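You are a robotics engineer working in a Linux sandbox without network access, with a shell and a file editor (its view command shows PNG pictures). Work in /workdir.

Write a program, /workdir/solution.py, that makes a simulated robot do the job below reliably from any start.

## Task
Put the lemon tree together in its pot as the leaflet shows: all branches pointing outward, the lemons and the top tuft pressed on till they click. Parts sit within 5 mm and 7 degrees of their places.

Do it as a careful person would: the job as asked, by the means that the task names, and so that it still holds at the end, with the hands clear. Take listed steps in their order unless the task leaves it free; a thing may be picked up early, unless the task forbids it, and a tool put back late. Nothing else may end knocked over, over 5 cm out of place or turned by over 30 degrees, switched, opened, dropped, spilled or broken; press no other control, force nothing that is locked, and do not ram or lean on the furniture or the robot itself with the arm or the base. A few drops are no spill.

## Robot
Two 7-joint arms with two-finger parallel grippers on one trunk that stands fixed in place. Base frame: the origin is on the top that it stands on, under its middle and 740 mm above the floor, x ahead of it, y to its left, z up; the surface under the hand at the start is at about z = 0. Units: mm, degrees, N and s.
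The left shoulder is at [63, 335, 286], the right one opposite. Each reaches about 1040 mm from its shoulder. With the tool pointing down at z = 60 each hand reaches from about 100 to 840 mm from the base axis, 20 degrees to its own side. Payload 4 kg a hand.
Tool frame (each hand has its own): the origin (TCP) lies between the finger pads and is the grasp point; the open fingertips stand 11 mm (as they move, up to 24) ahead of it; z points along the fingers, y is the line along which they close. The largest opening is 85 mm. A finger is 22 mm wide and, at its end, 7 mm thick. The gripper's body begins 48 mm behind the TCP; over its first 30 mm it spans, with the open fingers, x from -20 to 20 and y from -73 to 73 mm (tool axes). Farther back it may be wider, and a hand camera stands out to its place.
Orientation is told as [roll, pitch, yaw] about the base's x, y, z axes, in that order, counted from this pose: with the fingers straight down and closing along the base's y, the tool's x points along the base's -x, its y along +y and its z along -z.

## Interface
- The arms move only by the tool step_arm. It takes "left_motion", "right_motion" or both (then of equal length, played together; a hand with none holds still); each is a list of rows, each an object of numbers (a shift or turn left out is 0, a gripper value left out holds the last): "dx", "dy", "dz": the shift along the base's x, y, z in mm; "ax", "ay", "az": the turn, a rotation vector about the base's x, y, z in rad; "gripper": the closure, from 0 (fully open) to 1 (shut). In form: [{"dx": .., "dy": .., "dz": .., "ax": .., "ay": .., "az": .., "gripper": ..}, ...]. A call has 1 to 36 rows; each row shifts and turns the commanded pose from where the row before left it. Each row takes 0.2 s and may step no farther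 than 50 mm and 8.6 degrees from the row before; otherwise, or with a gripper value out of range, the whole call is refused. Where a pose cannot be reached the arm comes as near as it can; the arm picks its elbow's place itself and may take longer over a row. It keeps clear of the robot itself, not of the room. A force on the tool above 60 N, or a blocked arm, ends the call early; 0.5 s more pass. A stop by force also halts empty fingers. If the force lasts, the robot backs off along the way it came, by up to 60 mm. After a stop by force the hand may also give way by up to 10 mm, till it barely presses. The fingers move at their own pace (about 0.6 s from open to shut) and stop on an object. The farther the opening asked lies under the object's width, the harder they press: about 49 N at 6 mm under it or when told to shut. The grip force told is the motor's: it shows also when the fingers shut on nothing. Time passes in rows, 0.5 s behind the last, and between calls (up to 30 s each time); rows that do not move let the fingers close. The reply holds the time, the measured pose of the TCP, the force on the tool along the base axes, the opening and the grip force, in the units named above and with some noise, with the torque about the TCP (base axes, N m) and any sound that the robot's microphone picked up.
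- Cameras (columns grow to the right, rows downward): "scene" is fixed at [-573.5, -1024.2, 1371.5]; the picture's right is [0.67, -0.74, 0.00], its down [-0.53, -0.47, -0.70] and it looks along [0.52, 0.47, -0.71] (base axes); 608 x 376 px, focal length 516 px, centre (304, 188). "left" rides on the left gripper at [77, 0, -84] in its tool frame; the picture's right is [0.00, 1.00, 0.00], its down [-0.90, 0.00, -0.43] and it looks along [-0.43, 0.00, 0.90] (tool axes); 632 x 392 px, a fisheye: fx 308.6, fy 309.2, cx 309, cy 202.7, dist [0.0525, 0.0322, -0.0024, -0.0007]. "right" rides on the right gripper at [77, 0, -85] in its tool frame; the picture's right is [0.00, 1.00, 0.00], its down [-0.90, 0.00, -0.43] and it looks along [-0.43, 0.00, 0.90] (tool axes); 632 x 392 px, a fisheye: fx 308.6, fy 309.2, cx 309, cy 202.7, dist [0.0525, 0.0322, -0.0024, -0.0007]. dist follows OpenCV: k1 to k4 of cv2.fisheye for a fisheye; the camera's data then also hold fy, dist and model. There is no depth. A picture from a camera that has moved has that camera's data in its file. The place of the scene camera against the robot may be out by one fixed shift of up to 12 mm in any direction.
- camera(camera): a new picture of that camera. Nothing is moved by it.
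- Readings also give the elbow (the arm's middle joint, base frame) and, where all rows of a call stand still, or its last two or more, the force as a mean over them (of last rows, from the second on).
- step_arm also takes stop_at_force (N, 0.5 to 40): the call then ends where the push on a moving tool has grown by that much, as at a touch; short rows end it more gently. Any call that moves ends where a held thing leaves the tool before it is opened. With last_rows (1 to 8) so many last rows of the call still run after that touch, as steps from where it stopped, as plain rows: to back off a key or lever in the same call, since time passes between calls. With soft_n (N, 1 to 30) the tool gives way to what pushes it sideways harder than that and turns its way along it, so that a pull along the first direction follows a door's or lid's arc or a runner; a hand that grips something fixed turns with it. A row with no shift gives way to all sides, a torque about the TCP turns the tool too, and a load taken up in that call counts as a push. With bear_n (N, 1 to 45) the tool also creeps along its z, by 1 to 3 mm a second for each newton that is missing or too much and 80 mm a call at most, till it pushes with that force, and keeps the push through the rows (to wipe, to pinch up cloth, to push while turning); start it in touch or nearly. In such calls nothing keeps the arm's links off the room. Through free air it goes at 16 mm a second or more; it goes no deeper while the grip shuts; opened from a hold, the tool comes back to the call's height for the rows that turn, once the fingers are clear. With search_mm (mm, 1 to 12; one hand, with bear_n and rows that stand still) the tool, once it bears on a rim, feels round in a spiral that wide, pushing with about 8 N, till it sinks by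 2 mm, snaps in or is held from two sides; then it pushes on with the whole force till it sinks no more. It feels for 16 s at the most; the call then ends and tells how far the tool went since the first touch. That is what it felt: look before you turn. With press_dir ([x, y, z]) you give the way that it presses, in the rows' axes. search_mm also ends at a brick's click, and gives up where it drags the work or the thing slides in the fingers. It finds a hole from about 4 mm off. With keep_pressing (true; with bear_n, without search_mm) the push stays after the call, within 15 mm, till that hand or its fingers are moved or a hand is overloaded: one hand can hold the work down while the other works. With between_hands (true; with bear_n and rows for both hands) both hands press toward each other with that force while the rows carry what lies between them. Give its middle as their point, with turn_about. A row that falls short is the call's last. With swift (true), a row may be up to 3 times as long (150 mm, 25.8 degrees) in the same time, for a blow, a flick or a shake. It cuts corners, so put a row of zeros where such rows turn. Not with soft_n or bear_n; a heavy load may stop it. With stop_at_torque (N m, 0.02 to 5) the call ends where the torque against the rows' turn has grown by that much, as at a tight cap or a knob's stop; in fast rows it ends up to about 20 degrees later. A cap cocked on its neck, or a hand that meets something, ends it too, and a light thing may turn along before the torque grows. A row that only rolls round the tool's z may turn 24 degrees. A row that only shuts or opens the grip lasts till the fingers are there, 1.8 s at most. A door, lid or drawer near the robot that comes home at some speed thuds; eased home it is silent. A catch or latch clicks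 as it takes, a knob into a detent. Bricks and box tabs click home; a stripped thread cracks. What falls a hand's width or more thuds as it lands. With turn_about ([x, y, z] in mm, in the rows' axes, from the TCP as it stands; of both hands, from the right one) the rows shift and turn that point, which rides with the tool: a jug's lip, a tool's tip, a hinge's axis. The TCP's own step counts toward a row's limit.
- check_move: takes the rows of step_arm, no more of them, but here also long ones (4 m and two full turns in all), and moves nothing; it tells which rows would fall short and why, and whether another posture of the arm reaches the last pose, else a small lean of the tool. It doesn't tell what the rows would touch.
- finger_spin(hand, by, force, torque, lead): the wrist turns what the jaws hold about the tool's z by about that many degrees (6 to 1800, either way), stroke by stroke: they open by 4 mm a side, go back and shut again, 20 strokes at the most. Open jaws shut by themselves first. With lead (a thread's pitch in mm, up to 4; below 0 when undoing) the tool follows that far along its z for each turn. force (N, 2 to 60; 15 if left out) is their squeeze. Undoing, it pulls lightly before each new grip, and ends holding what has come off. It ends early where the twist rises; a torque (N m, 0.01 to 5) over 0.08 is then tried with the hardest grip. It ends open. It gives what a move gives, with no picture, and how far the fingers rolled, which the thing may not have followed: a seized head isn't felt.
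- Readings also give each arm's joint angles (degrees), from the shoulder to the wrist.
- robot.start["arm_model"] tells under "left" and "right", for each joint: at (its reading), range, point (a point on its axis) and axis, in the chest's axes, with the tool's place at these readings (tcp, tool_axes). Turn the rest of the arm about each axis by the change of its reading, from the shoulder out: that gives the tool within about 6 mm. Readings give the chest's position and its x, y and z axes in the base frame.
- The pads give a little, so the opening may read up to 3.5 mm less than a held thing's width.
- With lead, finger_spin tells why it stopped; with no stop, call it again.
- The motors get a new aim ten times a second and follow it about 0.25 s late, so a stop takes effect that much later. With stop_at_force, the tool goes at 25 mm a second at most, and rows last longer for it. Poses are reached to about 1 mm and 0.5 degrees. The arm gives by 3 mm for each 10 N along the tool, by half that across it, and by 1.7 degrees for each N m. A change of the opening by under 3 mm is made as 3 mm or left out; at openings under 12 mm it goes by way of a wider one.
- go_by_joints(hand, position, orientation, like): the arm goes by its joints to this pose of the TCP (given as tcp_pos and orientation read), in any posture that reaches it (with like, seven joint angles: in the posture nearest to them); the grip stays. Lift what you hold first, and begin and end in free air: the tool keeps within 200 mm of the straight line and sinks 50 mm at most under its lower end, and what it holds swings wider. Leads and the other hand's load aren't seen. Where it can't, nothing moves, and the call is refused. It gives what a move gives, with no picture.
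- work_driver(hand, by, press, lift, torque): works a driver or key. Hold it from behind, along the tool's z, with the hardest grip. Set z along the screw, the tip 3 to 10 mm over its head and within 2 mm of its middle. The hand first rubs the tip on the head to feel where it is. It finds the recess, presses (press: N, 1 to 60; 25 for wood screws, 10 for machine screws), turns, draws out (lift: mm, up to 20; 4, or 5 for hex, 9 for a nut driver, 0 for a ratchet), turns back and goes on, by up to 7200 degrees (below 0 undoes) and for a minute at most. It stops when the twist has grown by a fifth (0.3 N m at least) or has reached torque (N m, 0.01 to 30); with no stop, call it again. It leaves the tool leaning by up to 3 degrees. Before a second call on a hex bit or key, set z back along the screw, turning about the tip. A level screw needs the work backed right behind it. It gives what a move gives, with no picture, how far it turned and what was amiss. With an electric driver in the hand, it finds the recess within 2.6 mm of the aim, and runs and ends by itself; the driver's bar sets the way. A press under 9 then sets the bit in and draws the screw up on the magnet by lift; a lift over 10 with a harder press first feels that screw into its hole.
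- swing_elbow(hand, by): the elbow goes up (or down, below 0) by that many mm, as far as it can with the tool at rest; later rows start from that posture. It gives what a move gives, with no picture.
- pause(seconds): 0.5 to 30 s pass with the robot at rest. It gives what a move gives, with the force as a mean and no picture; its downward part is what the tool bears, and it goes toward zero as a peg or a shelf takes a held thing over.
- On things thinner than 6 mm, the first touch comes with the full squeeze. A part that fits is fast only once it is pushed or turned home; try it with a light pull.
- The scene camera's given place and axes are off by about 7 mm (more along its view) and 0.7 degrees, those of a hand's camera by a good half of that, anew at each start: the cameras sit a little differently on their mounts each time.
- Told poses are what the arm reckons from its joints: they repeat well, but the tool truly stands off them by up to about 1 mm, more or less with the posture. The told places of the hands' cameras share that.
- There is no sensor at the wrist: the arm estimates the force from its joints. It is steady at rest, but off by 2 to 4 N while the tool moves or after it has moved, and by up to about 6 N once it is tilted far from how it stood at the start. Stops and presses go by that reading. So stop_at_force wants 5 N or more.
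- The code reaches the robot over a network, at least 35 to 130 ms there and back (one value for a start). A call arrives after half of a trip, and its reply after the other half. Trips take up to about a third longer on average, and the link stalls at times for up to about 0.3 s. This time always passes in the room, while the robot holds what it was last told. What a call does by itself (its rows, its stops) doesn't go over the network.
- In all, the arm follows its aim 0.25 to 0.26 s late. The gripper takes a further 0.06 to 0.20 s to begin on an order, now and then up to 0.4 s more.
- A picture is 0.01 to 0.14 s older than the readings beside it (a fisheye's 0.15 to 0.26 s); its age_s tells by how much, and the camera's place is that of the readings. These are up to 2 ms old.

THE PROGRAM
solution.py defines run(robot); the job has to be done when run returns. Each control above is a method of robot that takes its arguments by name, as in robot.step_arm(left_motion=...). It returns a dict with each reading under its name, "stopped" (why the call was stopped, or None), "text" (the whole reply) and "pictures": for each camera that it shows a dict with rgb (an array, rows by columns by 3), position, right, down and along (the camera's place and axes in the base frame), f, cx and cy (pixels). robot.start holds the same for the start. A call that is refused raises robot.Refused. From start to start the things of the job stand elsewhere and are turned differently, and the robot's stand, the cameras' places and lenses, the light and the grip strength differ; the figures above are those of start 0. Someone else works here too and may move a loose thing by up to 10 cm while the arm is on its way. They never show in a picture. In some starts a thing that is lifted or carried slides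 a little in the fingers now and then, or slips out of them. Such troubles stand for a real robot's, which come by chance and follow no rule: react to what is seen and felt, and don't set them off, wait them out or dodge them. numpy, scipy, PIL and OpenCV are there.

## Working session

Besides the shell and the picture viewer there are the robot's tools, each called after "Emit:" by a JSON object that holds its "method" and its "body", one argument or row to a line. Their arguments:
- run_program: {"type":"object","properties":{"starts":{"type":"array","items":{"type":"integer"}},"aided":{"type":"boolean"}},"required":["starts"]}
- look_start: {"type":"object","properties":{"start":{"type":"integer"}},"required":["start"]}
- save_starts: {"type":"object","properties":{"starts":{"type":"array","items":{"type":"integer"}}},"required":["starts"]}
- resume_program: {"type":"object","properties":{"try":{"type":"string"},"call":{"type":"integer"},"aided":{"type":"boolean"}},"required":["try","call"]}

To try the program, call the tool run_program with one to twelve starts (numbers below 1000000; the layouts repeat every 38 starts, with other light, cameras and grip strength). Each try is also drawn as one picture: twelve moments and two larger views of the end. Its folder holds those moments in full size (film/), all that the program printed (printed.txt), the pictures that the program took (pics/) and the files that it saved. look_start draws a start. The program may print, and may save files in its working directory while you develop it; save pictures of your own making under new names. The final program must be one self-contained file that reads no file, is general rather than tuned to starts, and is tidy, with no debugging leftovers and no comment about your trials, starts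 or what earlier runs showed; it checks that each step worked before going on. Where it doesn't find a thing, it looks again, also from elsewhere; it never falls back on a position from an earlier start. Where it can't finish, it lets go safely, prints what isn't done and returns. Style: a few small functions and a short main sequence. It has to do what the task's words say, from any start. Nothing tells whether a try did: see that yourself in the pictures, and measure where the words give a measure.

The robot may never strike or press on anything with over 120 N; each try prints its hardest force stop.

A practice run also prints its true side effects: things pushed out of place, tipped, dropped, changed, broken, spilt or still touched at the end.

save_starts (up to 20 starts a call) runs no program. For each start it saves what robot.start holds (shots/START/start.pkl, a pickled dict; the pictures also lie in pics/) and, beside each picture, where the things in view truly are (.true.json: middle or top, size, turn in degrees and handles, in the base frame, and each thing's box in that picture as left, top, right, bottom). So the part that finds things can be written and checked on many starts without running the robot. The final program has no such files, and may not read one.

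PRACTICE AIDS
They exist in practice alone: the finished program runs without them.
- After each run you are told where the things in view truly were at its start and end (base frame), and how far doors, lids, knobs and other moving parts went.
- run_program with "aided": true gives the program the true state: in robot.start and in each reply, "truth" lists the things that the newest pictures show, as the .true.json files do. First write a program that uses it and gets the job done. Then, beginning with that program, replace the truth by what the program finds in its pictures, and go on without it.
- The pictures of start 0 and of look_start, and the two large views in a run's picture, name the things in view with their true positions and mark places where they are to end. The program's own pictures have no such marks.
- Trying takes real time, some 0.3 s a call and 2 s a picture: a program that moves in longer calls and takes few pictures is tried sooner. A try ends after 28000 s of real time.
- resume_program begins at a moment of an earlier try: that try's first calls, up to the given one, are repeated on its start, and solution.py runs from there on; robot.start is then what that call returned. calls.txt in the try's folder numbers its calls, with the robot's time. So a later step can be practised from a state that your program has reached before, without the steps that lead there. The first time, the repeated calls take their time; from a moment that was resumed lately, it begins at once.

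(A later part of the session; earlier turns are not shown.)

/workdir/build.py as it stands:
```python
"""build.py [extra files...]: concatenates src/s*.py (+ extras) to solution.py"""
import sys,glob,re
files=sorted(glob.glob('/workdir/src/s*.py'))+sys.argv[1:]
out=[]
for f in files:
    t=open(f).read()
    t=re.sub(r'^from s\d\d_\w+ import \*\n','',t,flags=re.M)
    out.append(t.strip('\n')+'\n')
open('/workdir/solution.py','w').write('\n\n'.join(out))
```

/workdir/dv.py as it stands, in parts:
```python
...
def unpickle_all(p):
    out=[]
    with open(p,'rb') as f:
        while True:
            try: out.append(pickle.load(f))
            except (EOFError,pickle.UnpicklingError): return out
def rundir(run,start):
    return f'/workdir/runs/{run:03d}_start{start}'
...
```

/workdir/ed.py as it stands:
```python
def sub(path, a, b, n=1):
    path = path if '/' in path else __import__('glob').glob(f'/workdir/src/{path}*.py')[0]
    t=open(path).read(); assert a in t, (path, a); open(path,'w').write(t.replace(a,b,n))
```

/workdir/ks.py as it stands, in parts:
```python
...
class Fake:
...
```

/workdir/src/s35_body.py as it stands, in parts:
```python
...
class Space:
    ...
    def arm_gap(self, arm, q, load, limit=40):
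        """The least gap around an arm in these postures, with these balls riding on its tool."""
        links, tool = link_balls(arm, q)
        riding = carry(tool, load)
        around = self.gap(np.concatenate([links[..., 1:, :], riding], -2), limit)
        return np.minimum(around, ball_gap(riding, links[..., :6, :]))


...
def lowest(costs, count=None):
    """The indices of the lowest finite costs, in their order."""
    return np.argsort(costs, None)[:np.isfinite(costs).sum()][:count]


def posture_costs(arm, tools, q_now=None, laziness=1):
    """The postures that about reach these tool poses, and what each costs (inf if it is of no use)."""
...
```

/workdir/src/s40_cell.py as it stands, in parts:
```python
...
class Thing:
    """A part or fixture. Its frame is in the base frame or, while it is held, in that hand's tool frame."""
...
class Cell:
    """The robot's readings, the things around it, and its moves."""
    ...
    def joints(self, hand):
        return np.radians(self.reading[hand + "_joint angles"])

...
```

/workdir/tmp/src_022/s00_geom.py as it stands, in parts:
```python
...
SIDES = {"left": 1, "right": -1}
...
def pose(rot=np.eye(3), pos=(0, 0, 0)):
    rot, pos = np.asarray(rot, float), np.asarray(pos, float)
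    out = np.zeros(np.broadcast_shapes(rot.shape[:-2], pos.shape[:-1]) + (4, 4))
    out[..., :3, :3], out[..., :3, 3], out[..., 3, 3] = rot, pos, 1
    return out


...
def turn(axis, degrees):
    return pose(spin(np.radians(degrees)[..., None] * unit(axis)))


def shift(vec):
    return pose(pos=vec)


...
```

```bash
cd /workdir && cat src/s75_mount.py src/s60_look.py
```

```text
from s70_act import *


# ---------------------------------------------------------------- putting a part in its seat

# One step of a press, in the owner's frame; a branch gives way outward and down as it is pressed.
PRESS_STEPS = {"lemon": LEMON_SEAT @ shift((0.7, 0, -3)) @ turn(Y, 0.7) @ inv(LEMON_SEAT), "tuft": shift(-2.5 * Z)}


def off_seat(cell, part, goal):
    """Where the part's foot is, seen from its seat."""
    return inv(goal_pose(goal)) @ (cell.tool(part.hand) if part.hand else np.eye(4)) @ part.foot()


def relate(cell, shots, part, owner, reach=4):
    """Fits a part and its owner to the same pictures; tells how well the part agrees with them."""
    shake = [play(0.1, 0.03) if shot.hand == part.hand else play(1, 0.15) for shot in shots]
    free = {part: held_play(part), owner: play(1.5, (0.3, 0.3, 2) if owner.kind == "pot" else 2)}
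    fit(shots, free, cell.things, reach, shake)
    return agreement(shots, part, cell.things)[0]


def follow_tree(cell, shots):
    """Fits the tree as a whole, for it leans a little this way or that as it grows."""
    if cell.seated(*KIT):
        fit(shots, {tuple(cell.seated(*KIT)): play(2, 1.5)}, cell.things, 8)


def aim(cell, hand, goal):
    """Brings the held part from where it waits to right over its seat, by what both hands see."""
    part = cell.held(hand)
    rim = goal_pose(goal) @ shift((SEATS[part.kind][2] if part.kind in UPRIGHT else 0) * Z)
    points = apply(rim, np.r_[ring(9, 3) + 4 * Z, ring(9, 3) + 16 * Z])
    shots = watch(cell, hand, np.r_[points, part.placed(cell.tools())[None, :3, 3]], [take(cell, hand)])
    follow_tree(cell, shots)
    shots = see_held(cell, part, shots)
    relate(cell, shots, part, goal.owner, 6)
    share, length = agreement(shots, goal.owner, cell.things)
    if share < 0.4 and length > 60:
        cell.all("pot")[0].lost = True
        raise Setback("the pot is not where it was")
    if cell.glide(hand, place_path(part.kind, goal, inv(part.foot()))[1], 5, stop_at_force=8):
        raise Setback(f"the {part.kind} met something on its way")
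    shots = watch(cell, hand, points, both_views(cell))
    for _ in range(3):
        if relate(cell, shots, part, goal.owner) < 0.5:
            shots = see_held(cell, part, shots)
        hover = place_path(part.kind, goal, inv(part.foot()))[1]
        if sum(apart(hover @ part.foot(), cell.tool(hand) @ part.foot())) < 2.5:
            break
        cell.glide(hand, hover, 4)
        shots += both_views(cell)


def went_in(cell, part, goal, shots, need):
    """Whether a part that is still held has clicked, or shows in its seat with so much agreement."""
    sure = relate(cell, shots, part, goal.owner, 6)
    *aside, short = off_seat(cell, part, goal)[:3, 3]
    return part.clicked or (sure > need and np.hypot(*aside) < 3.5 and short < SEATS[part.kind][2] / 2)


def lower(cell, hand, goal):
    """Lowers the held part till it bears, feeling for the way in if it stays short, and sees that it is in."""
    part, seat = cell.held(hand), goal_pose(goal)
    depth = SEATS[part.kind][2]
    for height, pace in ((depth + 3, 4), (depth + 3, 4), (-3, 3)):
        cell.glide(hand, seat @ shift(height * Z) @ inv(part.foot()), pace, stop_at_force=8)
    if off_seat(cell, part, goal)[2, 3] > 2.5:
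        cell.rows(hand, [{}] * 3, bear_n=14, search_mm=3, press_dir=(-seat[:3, 2]).tolist())
    shots, before = both_views(cell), part.frame
    if not went_in(cell, part, goal, shots, 0.5):
        part.frame = before
        if not went_in(cell, part, goal, watch(cell, hand, marks(cell, part), shots), 0.35):
            cell.all("pot")[0].lost = part.tries % 3 == 2
            raise Setback(f"the {part.kind} did not go in")


def press(cell, hand, goal, rest):
    """Pushes the held part on step by step till it clicks, and goes back by the same steps."""
    part, count = cell.held(hand), 0
    step = goal.owner.frame @ PRESS_STEPS[part.kind] @ inv(goal.owner.frame)
    while (not part.clicked and count < 20
           and (cell.force(hand) - rest)[2] < 46 and off_seat(cell, part, goal)[2, 3] > -20):
        cell.glide(hand, step @ cell.tool(hand), 2)
        count += 1
    cell.glide(hand, np.linalg.matrix_power(inv(step), count) @ cell.tool(hand), 5)


def press_home(cell, hand, goal, rest):
    """Presses a lemon or the tuft on; if it does not click, it is let settle and gripped anew."""
    part, width = cell.held(hand), cell.width(hand)
    for _ in range(3):
        press(cell, hand, goal, rest)
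        if part.clicked:
            break
        cell.grip(hand, width + 8)
        cell.grip(hand, 0)


def sits(cell, part, shots):
    """Whether these pictures show a part in its seat."""
    follow_tree(cell, shots)
    sure = relate(cell, shots, part, part.seat.owner, 6)
    off = off_seat(cell, part, part.seat)
    return sure > 0.5 and np.linalg.norm(off[:3, 3]) < 4 and off[2, 2] > np.cos(np.radians(7))


def confirm(cell, part, shots):
    """Sees that a part sits in its seat, with more pictures if these leave a doubt; if not, it is lost."""
    if sits(cell, part, shots):
        return
    part.frame = goal_pose(part.seat)
    if not (part.clicked or sits(cell, part, look_around(cell, marks(cell, part), 190, 2))):
        part.seat, part.lost = None, True
        raise Setback(f"the {part.kind} is not in its seat")


def mount(cell, hand, place):
    """Carries the held part to its seat, puts it in and lets go."""
    part, width, goal = cell.held(hand), cell.width(hand), place.goal
    cell.tried.append((hand, goal_pose(goal) @ inv(part.frame)))
    if SIDES[hand] * (cell.tool(other(hand)) - goal_pose(goal))[1, 3] > 150:
        # The other arm would be shut in under this one, where it cannot watch.
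        with contextlib.suppress(NoWay):
            cell.park(other(hand), place.postures)
    cell.travel(hand, place.postures)
    waiting, cell.ahead[hand] = cell.tool(hand), list(place.postures[1:])
    try:
        aim(cell, hand, goal)
        rest = cell.force(hand)
        lower(cell, hand, goal)
        if part.kind in PRESS_STEPS:
            press_home(cell, hand, goal, rest)
        ease_off(cell, hand, rest)
    except TROUBLES:
        rise = np.clip(waiting[2, 3] - 12 - cell.tool(hand)[2, 3], 0, 45)
        cell.glide(hand, shift(rise * goal_pose(goal)[:3, 2]) @ cell.tool(hand), 4)
        cell.glide(hand, waiting, 8)
        raise
    finally:
        cell.ahead[hand] = []
    cell.let_go(hand)
    part.frame, part.seat = goal_pose(goal), goal
    withdraw(cell, hand, part, width)
    confirm(cell, part, both_views(cell))
from s55_find import *


# ---------------------------------------------------------------- going to look

def share_in_sight(space, eye, points):
    """The share of these points that nothing hides from the eye."""
    rays = unit(eye - points)[:, None]
    marks = points[:, None] + np.arange(9, np.linalg.norm(eye - points[0]), 3.0)[:, None] * rays
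    hidden = (space.tree.query(marks, distance_upper_bound=2.2)[0] < 2.2).any(1)
    return 1 - (hidden | (ball_gap(np.concatenate([marks, 0 * marks[..., :1]], -1), space.balls) < 0)).mean()


def share_in_frame(cameras, points):
    """For each camera pose, the share of the points that lie in the picture above the fingers."""
    local = apply(inv(cameras), points)
    across, down = np.degrees(np.arctan2(local[..., :2], local[..., 2:])).transpose(2, 0, 1)
    return ((abs(across) < 47) & (down > -30) & (down < np.where(abs(across) < 15, 25, 7))).mean(-1)


def viewpoint(cell, hand, points, distance, dislike, laziness):
    """A posture from which the hand's camera sees the points, and its cost. dislike rates the camera's bearings."""
    arm, target, count = cell.arms[hand], np.mean(points, 0), 4000
    bearings = unit(cell.rng.normal(size=(count, 3)))
    bearings[:, 2] = abs(bearings[:, 2])
    stretch = cell.rng.uniform(0, 1, count) ** 2
    places = target + (distance * (1 + 0.7 * stretch))[:, None] * bearings
    cameras = frame_from(-bearings, cell.rng.normal(size=(count, 3)), places) @ turn(X, -6)
    cost = dislike(bearings) + 2.5 * stretch + 6 * (1 - share_in_frame(cameras, points))
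    tools, alone = cameras @ inv(CAMERA), not cell.held(other(hand))
    space, scene = cell.space(hand, alone=alone, later=cell.ahead[other(hand)]), cell.space(hand, alone=alone)
    load, best = cell.load(hand) if cell.held(hand) else EMPTY_HAND, (None, np.inf)
    for batch in np.array_split(np.argsort(cost), 25)[:20]:
        if cost[batch[0]] + 1 >= best[1]:
            break
        total = cost[batch] + posture_costs(arm, tools[batch], cell.joints(hand), laziness)[1].min(1)
        batch, total = batch[total < best[1]], total[total < best[1]]
        clear = space.gap(carry(tools[batch], load), 20) > 18
        for bound, i in sorted(zip(total[clear], batch[clear])):
            if bound >= best[1]:
                break
            hidden = 8 * (1 - share_in_sight(scene, places[i], points))
            found = bound + hidden < best[1] and clear_posture(arm, space, tools[i, None], cell.joints(hand), laziness)
            if found and cost[i] + hidden + found[1] < best[1]:
                best = found[0][0], cost[i] + hidden + found[1]
    return best


def look(cell, hands, points, distance, dislike):
    """Takes a picture of the points with the hand that gets the better view or, if the way is barred, a nearer one."""
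    for far, laziness in ((1, 1), (1.15, 3), (1.3, 10), (1.6, 1), (1.8, 5)):
        choices = [(*viewpoint(cell, hand, points, far * distance, dislike, laziness), hand) for hand in hands]
        q, _, hand = min(choices, key=lambda choice: choice[1])
        if q is not None:
            with contextlib.suppress(NoWay):
                cell.travel(hand, [q])
                if not cell.held(hand) and cell.width(hand) < 80:
                    cell.grip(hand, 85)
                return take(cell, hand)
    raise NoWay("no place to look from")


def take(cell, hand):
    shot = cell.snap(hand)
    paint(shot, cell.whites[hand])
    return shot


def near_to(bearing, degrees):
    """A dislike that grows as bearings leave this one."""
    return lambda bearings: (np.degrees(np.arccos(np.clip(bearings @ unit(bearing), -1, 1))) / degrees) ** 2


def across_from(shots, target, rise=50):
    """A dislike of bearings near those of earlier pictures, and of those far from this many degrees of rise."""
    earlier = unit([shot.camera[:3, 3] - target for shot in shots]).reshape(-1, 3)
    return lambda bearings: (4 * ((bearings @ earlier.T) ** 4).max(1, initial=0)
                             + ((np.degrees(np.arcsin(bearings[:, 2])) - rise) / 18) ** 2)


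def look_around(cell, points, distance, count, shots=(), hands=HANDS):
    """So many more pictures of the points, each from another side."""
    shots = list(shots)
    for _ in range(count):
        shots.append(look(cell, hands, points, distance, across_from(shots, points.mean(0))))
    return shots


def overview(cell, leaflet, stray=0.0):
    """Pictures of the whole table from above, their bearings straying by so much."""
    shots = []
    for row, aside in enumerate((200, -40, -280, -520, -750)):
        y = leaflet.frame[1, 3] + aside
        for x, lean in ((560, -0.3), (350, 0), (130, 0.3))[::-1 if row % 2 else 1]:
            bearing = (lean, -y / 2500, 1) + stray * cell.rng.normal(size=3) * (1, 1, 0)
            target = np.array([[x + 150 * lean, y * 0.93, 150.0]])
            with contextlib.suppress(NoWay):
                shots.append(look(cell, [HANDS[int(y < 0)]], target, 250, near_to(bearing, 10)))
    return shots


def survey(cell):
    """The first pictures of the table; the leaflet is found first, as it tells where the table stands."""
    cell.whites = cell.whites or {hand: table_white([cell.snap(hand)]) for hand in HANDS}
    shots = [look(cell, ["left"], np.array([[650, y - 170, 170.0], [650, y + 170, 170]]), 340,
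                  near_to((-1, -lean, 1), 10)) for y, lean in ((230, 0), (430, 0.3))]
    leaflet = find_leaflet(shots)
    cell.corner, cell.things[0].frame = apply(leaflet.frame, WALLS)[:2], shift(leaflet.frame[0, 3] * X)
    shots += overview(cell, leaflet)
    cell.whites = {hand: table_white([shot for shot in shots if shot.hand == hand]) for hand in HANDS}
    for shot in shots:
        paint(shot, cell.whites[shot.hand])
    return shots, leaflet


def calibrate(cell, shots):
    """Finds how the cameras really sit on the hands, from the things that stand at known heights."""
    fixed = [thing for thing in cell.things if thing.kind in ("pot", "rack") or thing.pinned]
    for reach in (6, 3):
        fit(shots, dict.fromkeys(fixed, play((4, 4, 0), (0, 0, 4))), cell.things, reach, mount=play((3, 3, 5), 0.3))


def unseen_kinds(cell):
    return [kind for kind, count in KIT.items() for _ in range(count - len(cell.all(kind)))]


def get_to_know(cell):
    """Finds the fixtures and the parts, and calibrates the cameras. Till then the arms keep high over the table."""
    cell.things = [Thing("unseen", shift(-70 * X))]
    shots, leaflet = survey(cell)
    things = [leaflet] + find_racks(shots, [leaflet], play((4, 4, 7), 0.4))
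    pot = find_pot(shots, things)
    things += [pot] + find_parts(shots, things + [pot], ["lemon"] * 4, cell.rng)
    cell.things += things
    for hand in HANDS:
        shots += look_around(cell, apply(pot.frame @ POT_SOCKET, [[0, 0, 70.0]]), 150, 3, hands=[hand])
    cell.things = things
    calibrate(cell, shots)
    pot.lay, leaflet.frame = pot.frame, find_leaflet(shots[:8]).frame
    cell.corner = apply(leaflet.frame, WALLS)[:2]
    if min(agreement(some, pot, things)[0] for some in (shots[-6:-3], shots[-3:])) < 0.5:
        raise Setback("the pot is not where it was")
    for _ in range(2):
        if unseen_kinds(cell):
            cell.things += find_parts(shots, cell.things, unseen_kinds(cell), cell.rng)
```

```bash
cd /workdir && export OMP_NUM_THREADS=1 OPENBLAS_NUM_THREADS=1; cat > t87.py <<'EOF'
"""tries parking variants on the dumped dead ends"""
import ks, sys, pickle, time, numpy as np
from dv import unpickle_all, rundir
M=ks.M; ks.VERBOSE=0
D=unpickle_all('tmp/dead.pkl')
def load(d):
    with open(rundir(*d['run'])+'/log.pkl','rb') as f: first=pickle.load(f)[2]
    ks.R=R=ks.Fake(first,d['reading']); cell=M.Cell(R); cell.reading=R.r; cell.corner=d['corner']
    for kind,frame,hand,seat in d['rows']:
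        t=M.Thing(kind,frame); t.hand=hand; t.seat=seat or None; cell.things.append(t)
    return cell
if __name__=='__main__':
  for k,d in enumerate(D):
    cell=load(d); hand=d['hand']
    if d['what']!='park': print(k,d['tag'],d['what'],hand,d['caller']); continue
    arm,space,ld=cell.arms[hand],cell.space(hand,later=d['later']),cell.load(hand)
    out=[]
    for x,y,z in ((280,420,440),(60,600,440),(-220,420,440),(380,200,440),(-100,800,440),(-400,500,440),(-300,700,440),(60,850,440)):
        tools=M.shift([x,M.SIDES[hand]*y,z])@M.turn(M.Z,np.arange(0,360,30))@M.pose(M.DOWN)
        q,cost=M.posture_costs(arm,tools,cell.joints(hand)); q=q.reshape(-1,7)[M.lowest(cost,40)]
        g=space.arm_gap(arm,q,ld) if len(q) else np.array([-99])
        out.append(round(float(g.max())))
    print(k,d['tag'],hand,out,'now',round(float(space.arm_gap(arm,cell.joints(hand)[None],ld)[0])),'corner',cell.corner.round(), 'held',[t.kind for t in cell.things if t.hand])
EOF
python3 t87.py
```

```text
0 24_31_200_240_10 follow right look
1 24_31_200_240_10 follow right look
2 24_37_200_260_60 follow right look
3 24_31_200_240_10 follow right look
4 24_37_200_260_60 follow right look
5 24_37_200_260_60 follow right look
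6 24_37_200_260_60 follow right look
7 24_37_200_260_60 follow right look
8 24_37_200_260_60 follow right look
9 24_37_200_260_60 follow right look
10 24_31_200_240_10 follow right look
11 24_31_200_240_10 follow right look
12 24_31_200_240_10 left [3, -28, -20, -8, 38, 36, -99, -99] now -67 corner [ 793. 1080.] held ['tuft']
13 24_37_200_260_60 follow right look
14 24_37_200_260_60 follow right look
15 24_31_200_240_10 left [15, -4, 5, -22, 40, 40, -99, -99] now -60 corner [ 793. 1080.] held ['sprig']
16 24_31_200_240_10 left [15, -4, 5, -22, 40, 40, -99, -99] now -60 corner [ 793. 1080.] held ['sprig']
17 24_31_200_240_10 left [15, -4, 5, -22, 40, 40, -99, -99] now -60 corner [ 793. 1080.] held ['sprig']
18 24_31_200_240_10 left [15, -4, 5, -22, 40, 40, -99, -99] now -60 corner [ 793. 1080.] held ['sprig']
19 24_31_200_240_10 left [15, -4, 5, -22, 40, 40, -99, -99] now -60 corner [ 793. 1080.] held ['sprig']
20 24_31_200_240_10 left [15, -4, 5, -22, 40, 40, -99, -99] now -60 corner [ 793. 1080.] held ['sprig']
21 24_31_200_240_10 left [15, -4, 5, -22, 40, 40, -99, -99] now -60 corner [ 793. 1080.] held ['sprig']
22 24_31_200_240_10 left [15, -4, 5, -22, 40, 40, -99, -99] now -60 corner [ 793. 1080.] held ['sprig']
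23 24_31_200_240_10 left [15, -4, 5, -22, 40, 40, -99, -99] now -60 corner [ 793. 1080.] held ['sprig']
24 24_31_200_240_10 left [15, -4, 5, -22, 40, 40, -99, -99] now -60 corner [ 793. 1080.] held ['sprig']
25 24_37_200_260_60 left [6, -11, -5, -27, 35, 32, -99, -99] now -90 corner [ 743. 1160.] held ['sprig']
26 24_37_200_260_60 left [6, -11, -5, -27, 35, 32, -99, -99] now -90 corner [ 743. 1160.] held ['sprig']
27 24_37_200_260_60 left [6, -11, -5, -27, 35, 32, -99, -99] now -90 corner [ 743. 1160.] held ['sprig']
28 24_37_200_260_60 left [6, -11, -5, -27, 35, 32, -99, -99] now -90 corner [ 743. 1160.] held ['sprig']
29 24_37_200_260_60 left [6, -11, -5, -27, 35, 32, -99, -99] now -90 corner [ 743. 1160.] held ['sprig']
30 24_31_200_240_10 follow left look
31 24_37_200_260_60 left [6, -11, -5, -27, 35, 32, -99, -99] now -90 corner [ 743. 1160.] held ['sprig']
32 24_37_200_260_60 left [6, -11, -5, -27, 35, 32, -99, -99] now -90 corner [ 743. 1160.] held ['sprig']
33 24_37_200_260_60 left [6, -11, -5, -27, 35, 32, -99, -99] now -90 corner [ 743. 1160.] held ['sprig']
34 24_31_200_240_10 follow left look
35 24_37_200_260_60 follow left look
36 24_37_200_260_60 follow left look
37 24_37_200_260_60 follow left look
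```

```bash
cd /workdir && export OMP_NUM_THREADS=1 OPENBLAS_NUM_THREADS=1; PYTHONPATH=. python3 - <<'EOF'
from ed import sub
sub('s40', "for x, y in ((280, 420), (60, 600), (-220, 420), (380, 200)):", "for x, y in ((280, 420), (60, 600), (-220, 420), (380, 200), (-100, 800), (-400, 500)):")
sub('s40', "space.arm_gap(arm, q, load) > 30][:1]", "space.arm_gap(arm, q, load) > 26][:1]")
EOF
(timeout 560 python3 ks.py 24 31 200 240 10 v=0 > tmp/k1.txt 2>&1 &) ; timeout 560 python3 ks.py 24 37 200 260 60 v=0 > tmp/k2.txt 2>&1; sleep 5; cat tmp/k1.txt tmp/k2.txt
```

```text
['24', '37', '200', '260', '60', 'v=0'] t=1018 c=324 slid 43.0 16.0 to [243. 260.] room 22.0 | The tree is put together.
```

```bash
cd /workdir && sleep 20; cat tmp/k1.txt; python3 build.py exp/devlog.py exp/dev.py; wc -l solution.py; cat nt.sh; cat exp/dev.py | head -80
```

```text
['24', '31', '200', '240', '10', 'v=0'] t=1073 c=349 slid 43.0 24.0 to [240. 224.] room 35.0 | The tree is put together.
2535 solution.py
#!/bin/bash
# nt.sh RUN START : notes without routine lines
grep -vE '^\S+ \S+ \S+ \S+ +fit' runs/$(printf %03d $1)_start$2/notes.txt | grep -vE "inspected|aimed|lowered|== fetch|sits True|REFUSED|pressed True|-- mount|-- pass|== check|unseen \[\]| held " | uniq -c -f4 | cut -c1-${3:-170}
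# ---- development hooks around the real run()
print = note
def _truth_near(cell, part):
    name = {'branch': 'long branch', 'sprig': 'blossom sprig', 'lemon': 'imitation lemon', 'tuft': 'leaf tuft'}.get(part.kind, part.kind)
    P = part.shape.points; T = part.placed(cell.tools()); c = apply(T, (P.min(0) + P.max(0)) / 2)
    L = [t for t in cell.robot.truth or [] if t['name'] == name]
    if not L: return ''
    t = min(L, key=lambda t: np.linalg.norm(t['centre'] - c))
    return f"truth d={(t['centre'] - c).round(1)} tilt {t['tilt']}/{np.degrees(np.arccos(np.clip(T[2, 2], -1, 1))):.0f}"
def _hook(name, before=None, after=None):
    f = globals()[name]
    def g(*a, **k):
        if before: before(*a, **k)
        r = f(*a, **k)
        if after: after(r, *a, **k)
        return r
    globals()[name] = g
def _save(cell, kind):
    T = cell.things; ix = {id(t): i for i, t in enumerate(T)}
    rows = [dict(t.__dict__, shape=None, seat=t.seat and (ix[id(t.seat.owner)], t.seat.frame)) for t in T]
    with open('states.pkl', 'ab') as f:
        pickle.dump(dict(n=cell.robot.n, t=cell.reading['t'], kind=kind, rows=rows, mounts=dict(cell.mounts), whites=cell.whites, corner=cell.corner, tried=cell.tried), f)
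def _off(cell, hand, goal):
    part = cell.held(hand); o = off_seat(cell, part, goal)
    return f"off {o[:3, 3].round(1)} tilt {np.degrees(np.arccos(min(1, o[2, 2]))):.1f} F {cell.force(hand)} w {cell.width(hand)} {_truth_near(cell, part)}"
_tilt = lambda T: round(np.degrees(np.arccos(np.clip(-T[2, 2], -1, 1))))
_hook('fetch', lambda cell, kind: (_save(cell, kind), note('== fetch', kind)))
_hook('carry_on', lambda cell, hand, kind: _save(cell, kind))
_hook('shut_in', None, lambda r, cell: r and note('shut in', [(p.kind, p.middle().round()) for p in r]))
_hook('inspect', None, lambda r, cell, part: note(' inspected', part.kind, part.middle().round(), _truth_near(cell, part)))
_hook('close_on', None, lambda r, cell, p: note(' held', p.hand, f'cost {p.cost:.1f} w {p.width}->{cell.width(p.hand)} tool tilt {_tilt(cell.tool(p.hand))} skew {np.degrees(np.arccos(min(1, abs(p.grasp[1, 1])))):.0f} grip', cell.reading[p.hand + '_grasp_force']))
_hook('pass_on', lambda cell, hand, takes: note('-- pass', hand, round(float(takes[0].cost), 1)))
_hook('check_hold', None, lambda r, cell, hand, shots: None)
_hook('drag_out', lambda cell, part: note('-- drag', part.kind, part.middle().round()))
_hook('find_tree', None, lambda r, cell, shots: note(' tree at', cell.all('pot')[0].frame[:3, 3].round()))
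_hook('put_down', lambda cell, hand: note('-- put down', hand))
_hook('mount', lambda cell, hand, p: note('-- mount', hand, f'cost {p.cost:.1f} tool tilt {_tilt(goal_pose(p.goal) @ inv(cell.held(hand).frame))}'))
_hook('aim', None, lambda r, cell, hand, goal: note(' aimed', _off(cell, hand, goal)))
_hook('lower', None, lambda r, cell, hand, goal: note(' lowered', _off(cell, hand, goal)))
_hook('press', lambda *a: DEV.update(peak=0, low=0), lambda r, cell, hand, goal, rest: note(' pressed', cell.held(hand).clicked, f"peak {DEV['peak'] - rest[2]:.0f}", _off(cell, hand, goal)))
_hook('sits', None, lambda r, cell, part, shots: note(' sits', r, off_seat(cell, part, part.seat)[:3, 3].round(1), f"{np.degrees(np.arccos(min(1, off_seat(cell, part, part.seat)[2, 2]))):.1f}d", _truth_near(cell, part)))
_hook('search_for', lambda cell, t: note('-- search near', t.kind, t.middle().round()), lambda r, cell, t: note(' unseen', unseen_kinds(cell)))
_hook('search_table', lambda cell: note('-- search table'), lambda r, cell: note(' unseen', unseen_kinds(cell)))
_hook('get_to_know', None, lambda r, cell: note('known; unseen', unseen_kinds(cell)))
_hook('watch', None, lambda r, cell, hand, points, shots: len(r) == len(shots) and note('  NO OBSERVER'))
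_hook('check_tree', lambda cell: (_save(cell, None), note('== check')))
_find_in_hand = find_in_hand
def find_in_hand(cell, part, shots, slid=True):
    before = part.frame; r = _find_in_hand(cell, part, shots, slid); DEV['fits'] = DEV.get('fits', -1) + 1
    with open('fits.pkl', 'ab') as f:
        pickle.dump(dict(caller='hand', shots=[s.n for s in shots], shakes=[s.shake for s in shots], before=[(part.kind, before, part.hand, False)], after=_state([part]), others=_state([t for t in cell.things if t is not part]), mounts=dict(cell.mounts)), f)
    note(f"  fit{DEV['fits']} in hand {np.linalg.norm(part.middle() - apply(before, part.shape.points.mean(0))):.1f}mm {apart(before, part.frame)[1]:.1f}d ag={r:.2f}", '/'.join(f'{agreement([s], part, cell.things)[0]:.2f}' for s in shots[-3:]))
    return r
_rows = Cell.rows
def _rows2(cell, hand, rows, **o):
    r = _rows(cell, hand, rows, **o); DEV['peak'] = max(DEV.get('peak', 0), cell.force(hand)[2])
    if 'search_mm' in o: note('  SEARCH', [l for l in cell.reading['text'].split('\n') if not l.startswith(('left', 'right', 'chest', 't:'))])
    if 'thud' in str(cell.reading.get('heard')): note('  HEARD', cell.reading['heard'])
    return r
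Cell.rows = _rows2
_run = run
def run(robot):
    robot = Logged(robot)
    try:
        if robot.start['t'] > 5: _resume(robot)
        else: _run(robot)
    except Exception:
        note(traceback.format_exc()); builtins.print('crashed')
    builtins.print(open('notes.txt').readlines()[-1][:200])
def _resume(robot):
    """goes on from the state that the earlier try saved at this moment"""
    import glob
    for p in sorted(glob.glob('/workdir/runs/*/states.pkl'), reverse=True):
        with open(p, 'rb') as f:
            while True:
                try: s = pickle.load(f)
                except EOFError: s = None; break
                if abs(s['t'] - robot.start['t']) < 1e-3 and s['n']: break
        if s: break
    with open(p.replace('states', 'log'), 'rb') as f: first = pickle.load(f)[2]
```

```bash
cd /workdir; grep -n "(-100, 800)" solution.py src/s40_cell.py; grep -c "development hooks" solution.py; python3 -c "import ast;ast.parse(open('solution.py').read())" && echo ok; ls runs | tail -5; df -h /workdir | tail -1
```

```text
solution.py:1016:        for x, y in ((280, 420), (60, 600), (-220, 420), (380, 200), (-100, 800), (-400, 500)):
src/s40_cell.py:191:        for x, y in ((280, 420), (60, 600), (-220, 420), (380, 200), (-100, 800), (-400, 500)):
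1
ok
024_start33
024_start37
025_start33
026_start33
027_start33
/dev/vda        252G   16G   66G  20% /
```

Emit:
{"method": "run_program", "body": {
  "starts": [37,75,33,31],
  "aided": true
}}

```text
start 37: the program ran to its end; ended at 2085 s after 1121 calls; force stops 0; side effects: none; picture: runs/028_start37/film.png
truly, at the start (base frame, mm): painted pot middle [212.0, 289.0, 40.0], turned -96.0 degrees; thick trunk middle [559.0, -83.0, 31.0], turned 61.0 degrees; thin trunk middle [530.0, 177.0, 20.0], turned -72.0 degrees; long branch middle [77.0, 546.0, 20.0], turned 43.0 degrees; blossom sprig middle [118.0, 90.0, 20.0], turned 109.0 degrees; long branch middle [274.0, 677.0, 20.0], turned 42.0 degrees; blossom sprig middle [398.0, 148.0, 20.0], turned 112.0 degrees; long branch middle [423.0, 312.0, 20.0], turned -176.0 degrees; blossom sprig middle [319.0, -225.0, 20.0], turned 125.0 degrees; long branch middle [459.0, 593.0, 37.0], turned 90.0 degrees; blossom sprig middle [137.0, -177.0, 20.0], turned -152.0 degrees; imitation lemon middle [201.0, 440.0, 61.0], turned -90.0 degrees; imitation lemon middle [287.0, 440.0, 61.0], turned -90.0 degrees; imitation lemon middle [373.0, 440.0, 61.0], turned -90.0 degrees; imitation lemon middle [459.0, 440.0, 61.0], turned -90.0 degrees; leaf tuft middle [471.0, 19.0, 72.0], turned -90.0 degrees
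truly, at the end (base frame, mm): painted pot middle [243.0, 268.0, 40.0], turned -80.0 degrees; thick trunk middle [243.0, 268.0, 96.0], turned -170.0 degrees; thin trunk middle [243.0, 268.0, 198.0], turned -170.0 degrees; long branch middle [230.0, 343.0, 159.0], turned 100.0 degrees; blossom sprig middle [208.0, 220.0, 235.0], turned -125.0 degrees; long branch middle [318.0, 281.0, 159.0], turned 10.0 degrees; blossom sprig middle [292.0, 233.0, 235.0], turned -35.0 degrees; long branch middle [256.0, 194.0, 159.0], turned -80.0 degrees; blossom sprig middle [278.0, 316.0, 235.0], turned 55.0 degrees; long branch middle [168.0, 255.0, 159.0], turned -170.0 degrees; blossom sprig middle [194.0, 302.0, 235.0], turned 145.0 degrees; imitation lemon middle [156.0, 253.0, 205.0], turned 149.0 degrees; imitation lemon middle [228.0, 355.0, 205.0], turned 177.0 degrees; imitation lemon middle [258.0, 181.0, 205.0], turned -137.0 degrees; imitation lemon middle [330.0, 283.0, 205.0], turned 50.0 degrees; leaf tuft middle [245.0, 273.0, 292.0], turned -111.0 degrees
[1121 t=2085 r=2732 c=388] The tree is put together.

start 75: the program ran to its end; ended at 1921 s after 1102 calls; force stops 0; side effects: none; picture: runs/028_start75/film.png
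truly, at the start (base frame, mm): painted pot middle [212.0, 289.0, 40.0], turned -96.0 degrees; thick trunk middle [559.0, -83.0, 31.0], turned 61.0 degrees; thin trunk middle [530.0, 177.0, 20.0], turned -72.0 degrees; long branch middle [77.0, 546.0, 20.0], turned 43.0 degrees; blossom sprig middle [118.0, 90.0, 20.0], turned 108.0 degrees; long branch middle [274.0, 676.0, 20.0], turned 42.0 degrees; blossom sprig middle [398.0, 147.0, 20.0], turned 112.0 degrees; long branch middle [423.0, 312.0, 20.0], turned -176.0 degrees; blossom sprig middle [319.0, -225.0, 20.0], turned 125.0 degrees; long branch middle [459.0, 593.0, 37.0], turned 90.0 degrees; blossom sprig middle [137.0, -177.0, 20.0], turned -152.0 degrees; imitation lemon middle [201.0, 440.0, 61.0], turned -90.0 degrees; imitation lemon middle [287.0, 440.0, 61.0], turned -90.0 degrees; imitation lemon middle [373.0, 440.0, 61.0], turned -90.0 degrees; imitation lemon middle [459.0, 440.0, 61.0], turned -90.0 degrees; leaf tuft middle [471.0, 19.0, 72.0], turned -90.0 degrees
truly, at the end (base frame, mm): painted pot middle [239.0, 276.0, 40.0], turned -80.0 degrees; thick trunk middle [239.0, 276.0, 96.0], turned -170.0 degrees; thin trunk middle [238.0, 276.0, 198.0], turned -170.0 degrees; long branch middle [164.0, 263.0, 159.0], turned -170.0 degrees; blossom sprig middle [204.0, 227.0, 235.0], turned -125.0 degrees; long branch middle [313.0, 289.0, 159.0], turned 10.0 degrees; blossom sprig middle [287.0, 242.0, 235.0], turned -35.0 degrees; long branch middle [251.0, 201.0, 159.0], turned -80.0 degrees; blossom sprig middle [273.0, 324.0, 235.0], turned 55.0 degrees; long branch middle [226.0, 350.0, 159.0], turned 100.0 degrees; blossom sprig middle [190.0, 310.0, 235.0], turned 145.0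 degrees; imitation lemon middle [152.0, 261.0, 205.0], turned 152.0 degrees; imitation lemon middle [224.0, 363.0, 205.0], turned -171.0 degrees; imitation lemon middle [325.0, 291.0, 205.0], turned 131.0 degrees; imitation lemon middle [253.0, 189.0, 205.0], turned -96.0 degrees; leaf tuft middle [243.0, 279.0, 292.0], turned -142.0 degrees
[1102 t=1921 r=2514 c=351] The tree is put together.

start 33: the program ran to its end; ended at 1721 s after 984 calls; force stops 0; side effects: none; picture: runs/028_start33/film.png
truly, at the start (base frame, mm): painted pot middle [374.0, 128.0, 40.0], turned -36.0 degrees; thick trunk middle [266.0, -19.0, 17.0], turned 93.0 degrees; thin trunk middle [162.0, -228.0, 21.0], turned 82.0 degrees; long branch middle [209.0, 488.0, 37.0], turned 89.0 degrees; blossom sprig middle [155.0, 158.0, 20.0], turned -174.0 degrees; long branch middle [573.0, 100.0, 20.0], turned -12.0 degrees; blossom sprig middle [289.0, -278.0, 20.0], turned -77.0 degrees; long branch middle [381.0, 484.0, 37.0], turned 89.0 degrees; blossom sprig middle [423.0, -239.0, 45.0], turned -90.0 degrees; long branch middle [467.0, 482.0, 37.0], turned 89.0 degrees; blossom sprig middle [609.0, -226.0, 20.0], turned 62.0 degrees; imitation lemon middle [206.0, 335.0, 61.0], turned -91.0 degrees; imitation lemon middle [292.0, 333.0, 61.0], turned -91.0 degrees; imitation lemon middle [378.0, 331.0, 61.0], turned -91.0 degrees; imitation lemon middle [464.0, 330.0, 61.0], turned -91.0 degrees; leaf tuft middle [490.0, -95.0, 72.0], turned -90.0 degrees
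truly, at the end (base frame, mm): painted pot middle [374.0, 128.0, 40.0], turned -36.0 degrees; thick trunk middle [374.0, 129.0, 96.0], turned -126.0 degrees; thin trunk middle [374.0, 129.0, 198.0], turned -36.0 degrees; long branch middle [436.0, 84.0, 159.0], turned -36.0 degrees; blossom sprig middle [316.0, 119.0, 235.0], turned -171.0 degrees; long branch middle [313.0, 173.0, 159.0], turned 144.0 degrees; blossom sprig middle [365.0, 188.0, 235.0], turned 99.0 degrees; long branch middle [419.0, 190.0, 159.0], turned 54.0 degrees; blossom sprig middle [384.0, 70.0, 235.0], turned -81.0 degrees; long branch middle [330.0, 67.0, 159.0], turned -126.0 degrees; blossom sprig middle [433.0, 138.0, 235.0], turned 9.0 degrees; imitation lemon middle [426.0, 200.0, 205.0], turned 90.0 degrees; imitation lemon middle [446.0, 77.0, 205.0], turned -168.0 degrees; imitation lemon middle [303.0, 180.0, 205.0], turned -18.0 degrees; imitation lemon middle [323.0, 57.0, 205.0], turned -27.0 degrees; leaf tuft middle [377.0, 124.0, 292.0], turned 117.0 degrees
[984 t=1720 r=2263 c=288] The tree is put together.

start 31: the program ran to its end; ended at 1865 s after 1069 calls; force stops 0; side effects: none; picture: runs/028_start31/film.png
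truly, at the start (base frame, mm): painted pot middle [214.0, 175.0, 40.0], turned 8.0 degrees; thick trunk middle [485.0, 199.0, 17.0], turned -113.0 degrees; thin trunk middle [414.0, 100.0, 21.0], turned 12.0 degrees; long branch middle [189.0, 585.0, 20.0], turned 143.0 degrees; blossom sprig middle [166.0, -246.0, 20.0], turned 97.0 degrees; long branch middle [334.0, 534.0, 37.0], turned 91.0 degrees; blossom sprig middle [140.0, 18.0, 20.0], turned 160.0 degrees; long branch middle [420.0, 536.0, 37.0], turned 91.0 degrees; blossom sprig middle [306.0, -275.0, 20.0], turned 167.0 degrees; long branch middle [506.0, 538.0, 37.0], turned 91.0 degrees; blossom sprig middle [671.0, -181.0, 20.0], turned -40.0 degrees; imitation lemon middle [251.0, 380.0, 61.0], turned -89.0 degrees; imitation lemon middle [337.0, 382.0, 61.0], turned -89.0 degrees; imitation lemon middle [423.0, 383.0, 61.0], turned -89.0 degrees; imitation lemon middle [509.0, 385.0, 61.0], turned -89.0 degrees; leaf tuft middle [508.0, -34.0, 72.0], turned -92.0 degrees
truly, at the end (base frame, mm): painted pot middle [252.0, 127.0, 40.0], turned 9.0 degrees; thick trunk middle [252.0, 127.0, 96.0], turned 100.0 degrees; thin trunk middle [252.0, 128.0, 198.0], turned -80.0 degrees; long branch middle [265.0, 53.0, 159.0], turned -80.0 degrees; blossom sprig middle [218.0, 79.0, 235.0], turned -125.0 degrees; long branch middle [326.0, 141.0, 159.0], turned 10.0 degrees; blossom sprig middle [203.0, 162.0, 235.0], turned 145.0 degrees; long branch middle [178.0, 114.0, 159.0], turned -170.0 degrees; blossom sprig middle [286.0, 176.0, 235.0], turned 55.0 degrees; long branch middle [239.0, 202.0, 159.0], turned 100.0 degrees; blossom sprig middle [300.0, 94.0, 235.0], turned -35.0 degrees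; imitation lemon middle [237.0, 214.0, 205.0], turned -106.0 degrees; imitation lemon middle [165.0, 112.0, 205.0], turned 129.0 degrees; imitation lemon middle [268.0, 41.0, 205.0], turned -6.0 degrees; imitation lemon middle [339.0, 143.0, 205.0], turned 164.0 degrees; leaf tuft middle [250.0, 123.0, 292.0], turned 70.0 degrees
[1069 t=1865 r=2479 c=311] The tree is put together.
```

```bash
cd /workdir; for s in 37 75 33 31; do echo "=== $s"; ./nt.sh 28 $s; done
```

```text
=== 37
      1 [155 t=262 r=333 c=52] -- search near pot [249. 275.  48.]
      1 [171 t=291 r=365 c=58]  tree at [222. 276.  -0.]
      1 [193 t=347 r=418 c=64] -- search near pot [243. 267.  48.]
      1 [211 t=377 r=449 c=69]  tree at [226. 267.  -0.]
      1 [706 t=1217 r=1496 c=190] Trying again: no clear way for the right arm.
      1 [997 t=1812 r=2359 c=342] Trying again: no clear way for the left arm.
      1 [1025 t=1902 r=2509 c=358]   SEARCH ['the left tool went since the first touch: [0.4, -1.8, 0.0]']
      1 [1121 t=2085 r=2732 c=388] The tree is put together.
=== 75
      1 [159 t=280 r=349 c=54] -- search near pot [253. 278.  47.]
      1 [174 t=306 r=378 c=60]  tree at [238. 276.  -0.]
      1 [342 t=556 r=668 c=91] Trying again: no clear way for the left arm.
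      1 [1020 t=1765 r=2313 c=323] -- put down left
      1 [1102 t=1921 r=2514 c=351] The tree is put together.
=== 33
      1 [984 t=1720 r=2263 c=288] The tree is put together.
=== 31
      1 [119 t=222 r=300 c=46]   SEARCH ['the right tool went since the first touch: [3.3, -0.2, 0.0]']
      1 [129 t=234 r=320 c=47] Trying again: the thick trunk did not go in.
      1 [141 t=259 r=358 c=51] Trying again: the pot is not where it was.
      1 [141 t=259 r=358 c=51] -- search near pot [214. 175.  53.]
      1 [157 t=291 r=408 c=57]  tree at [251. 127.   0.]
      1 [1069 t=1865 r=2479 c=311] The tree is put together.
```

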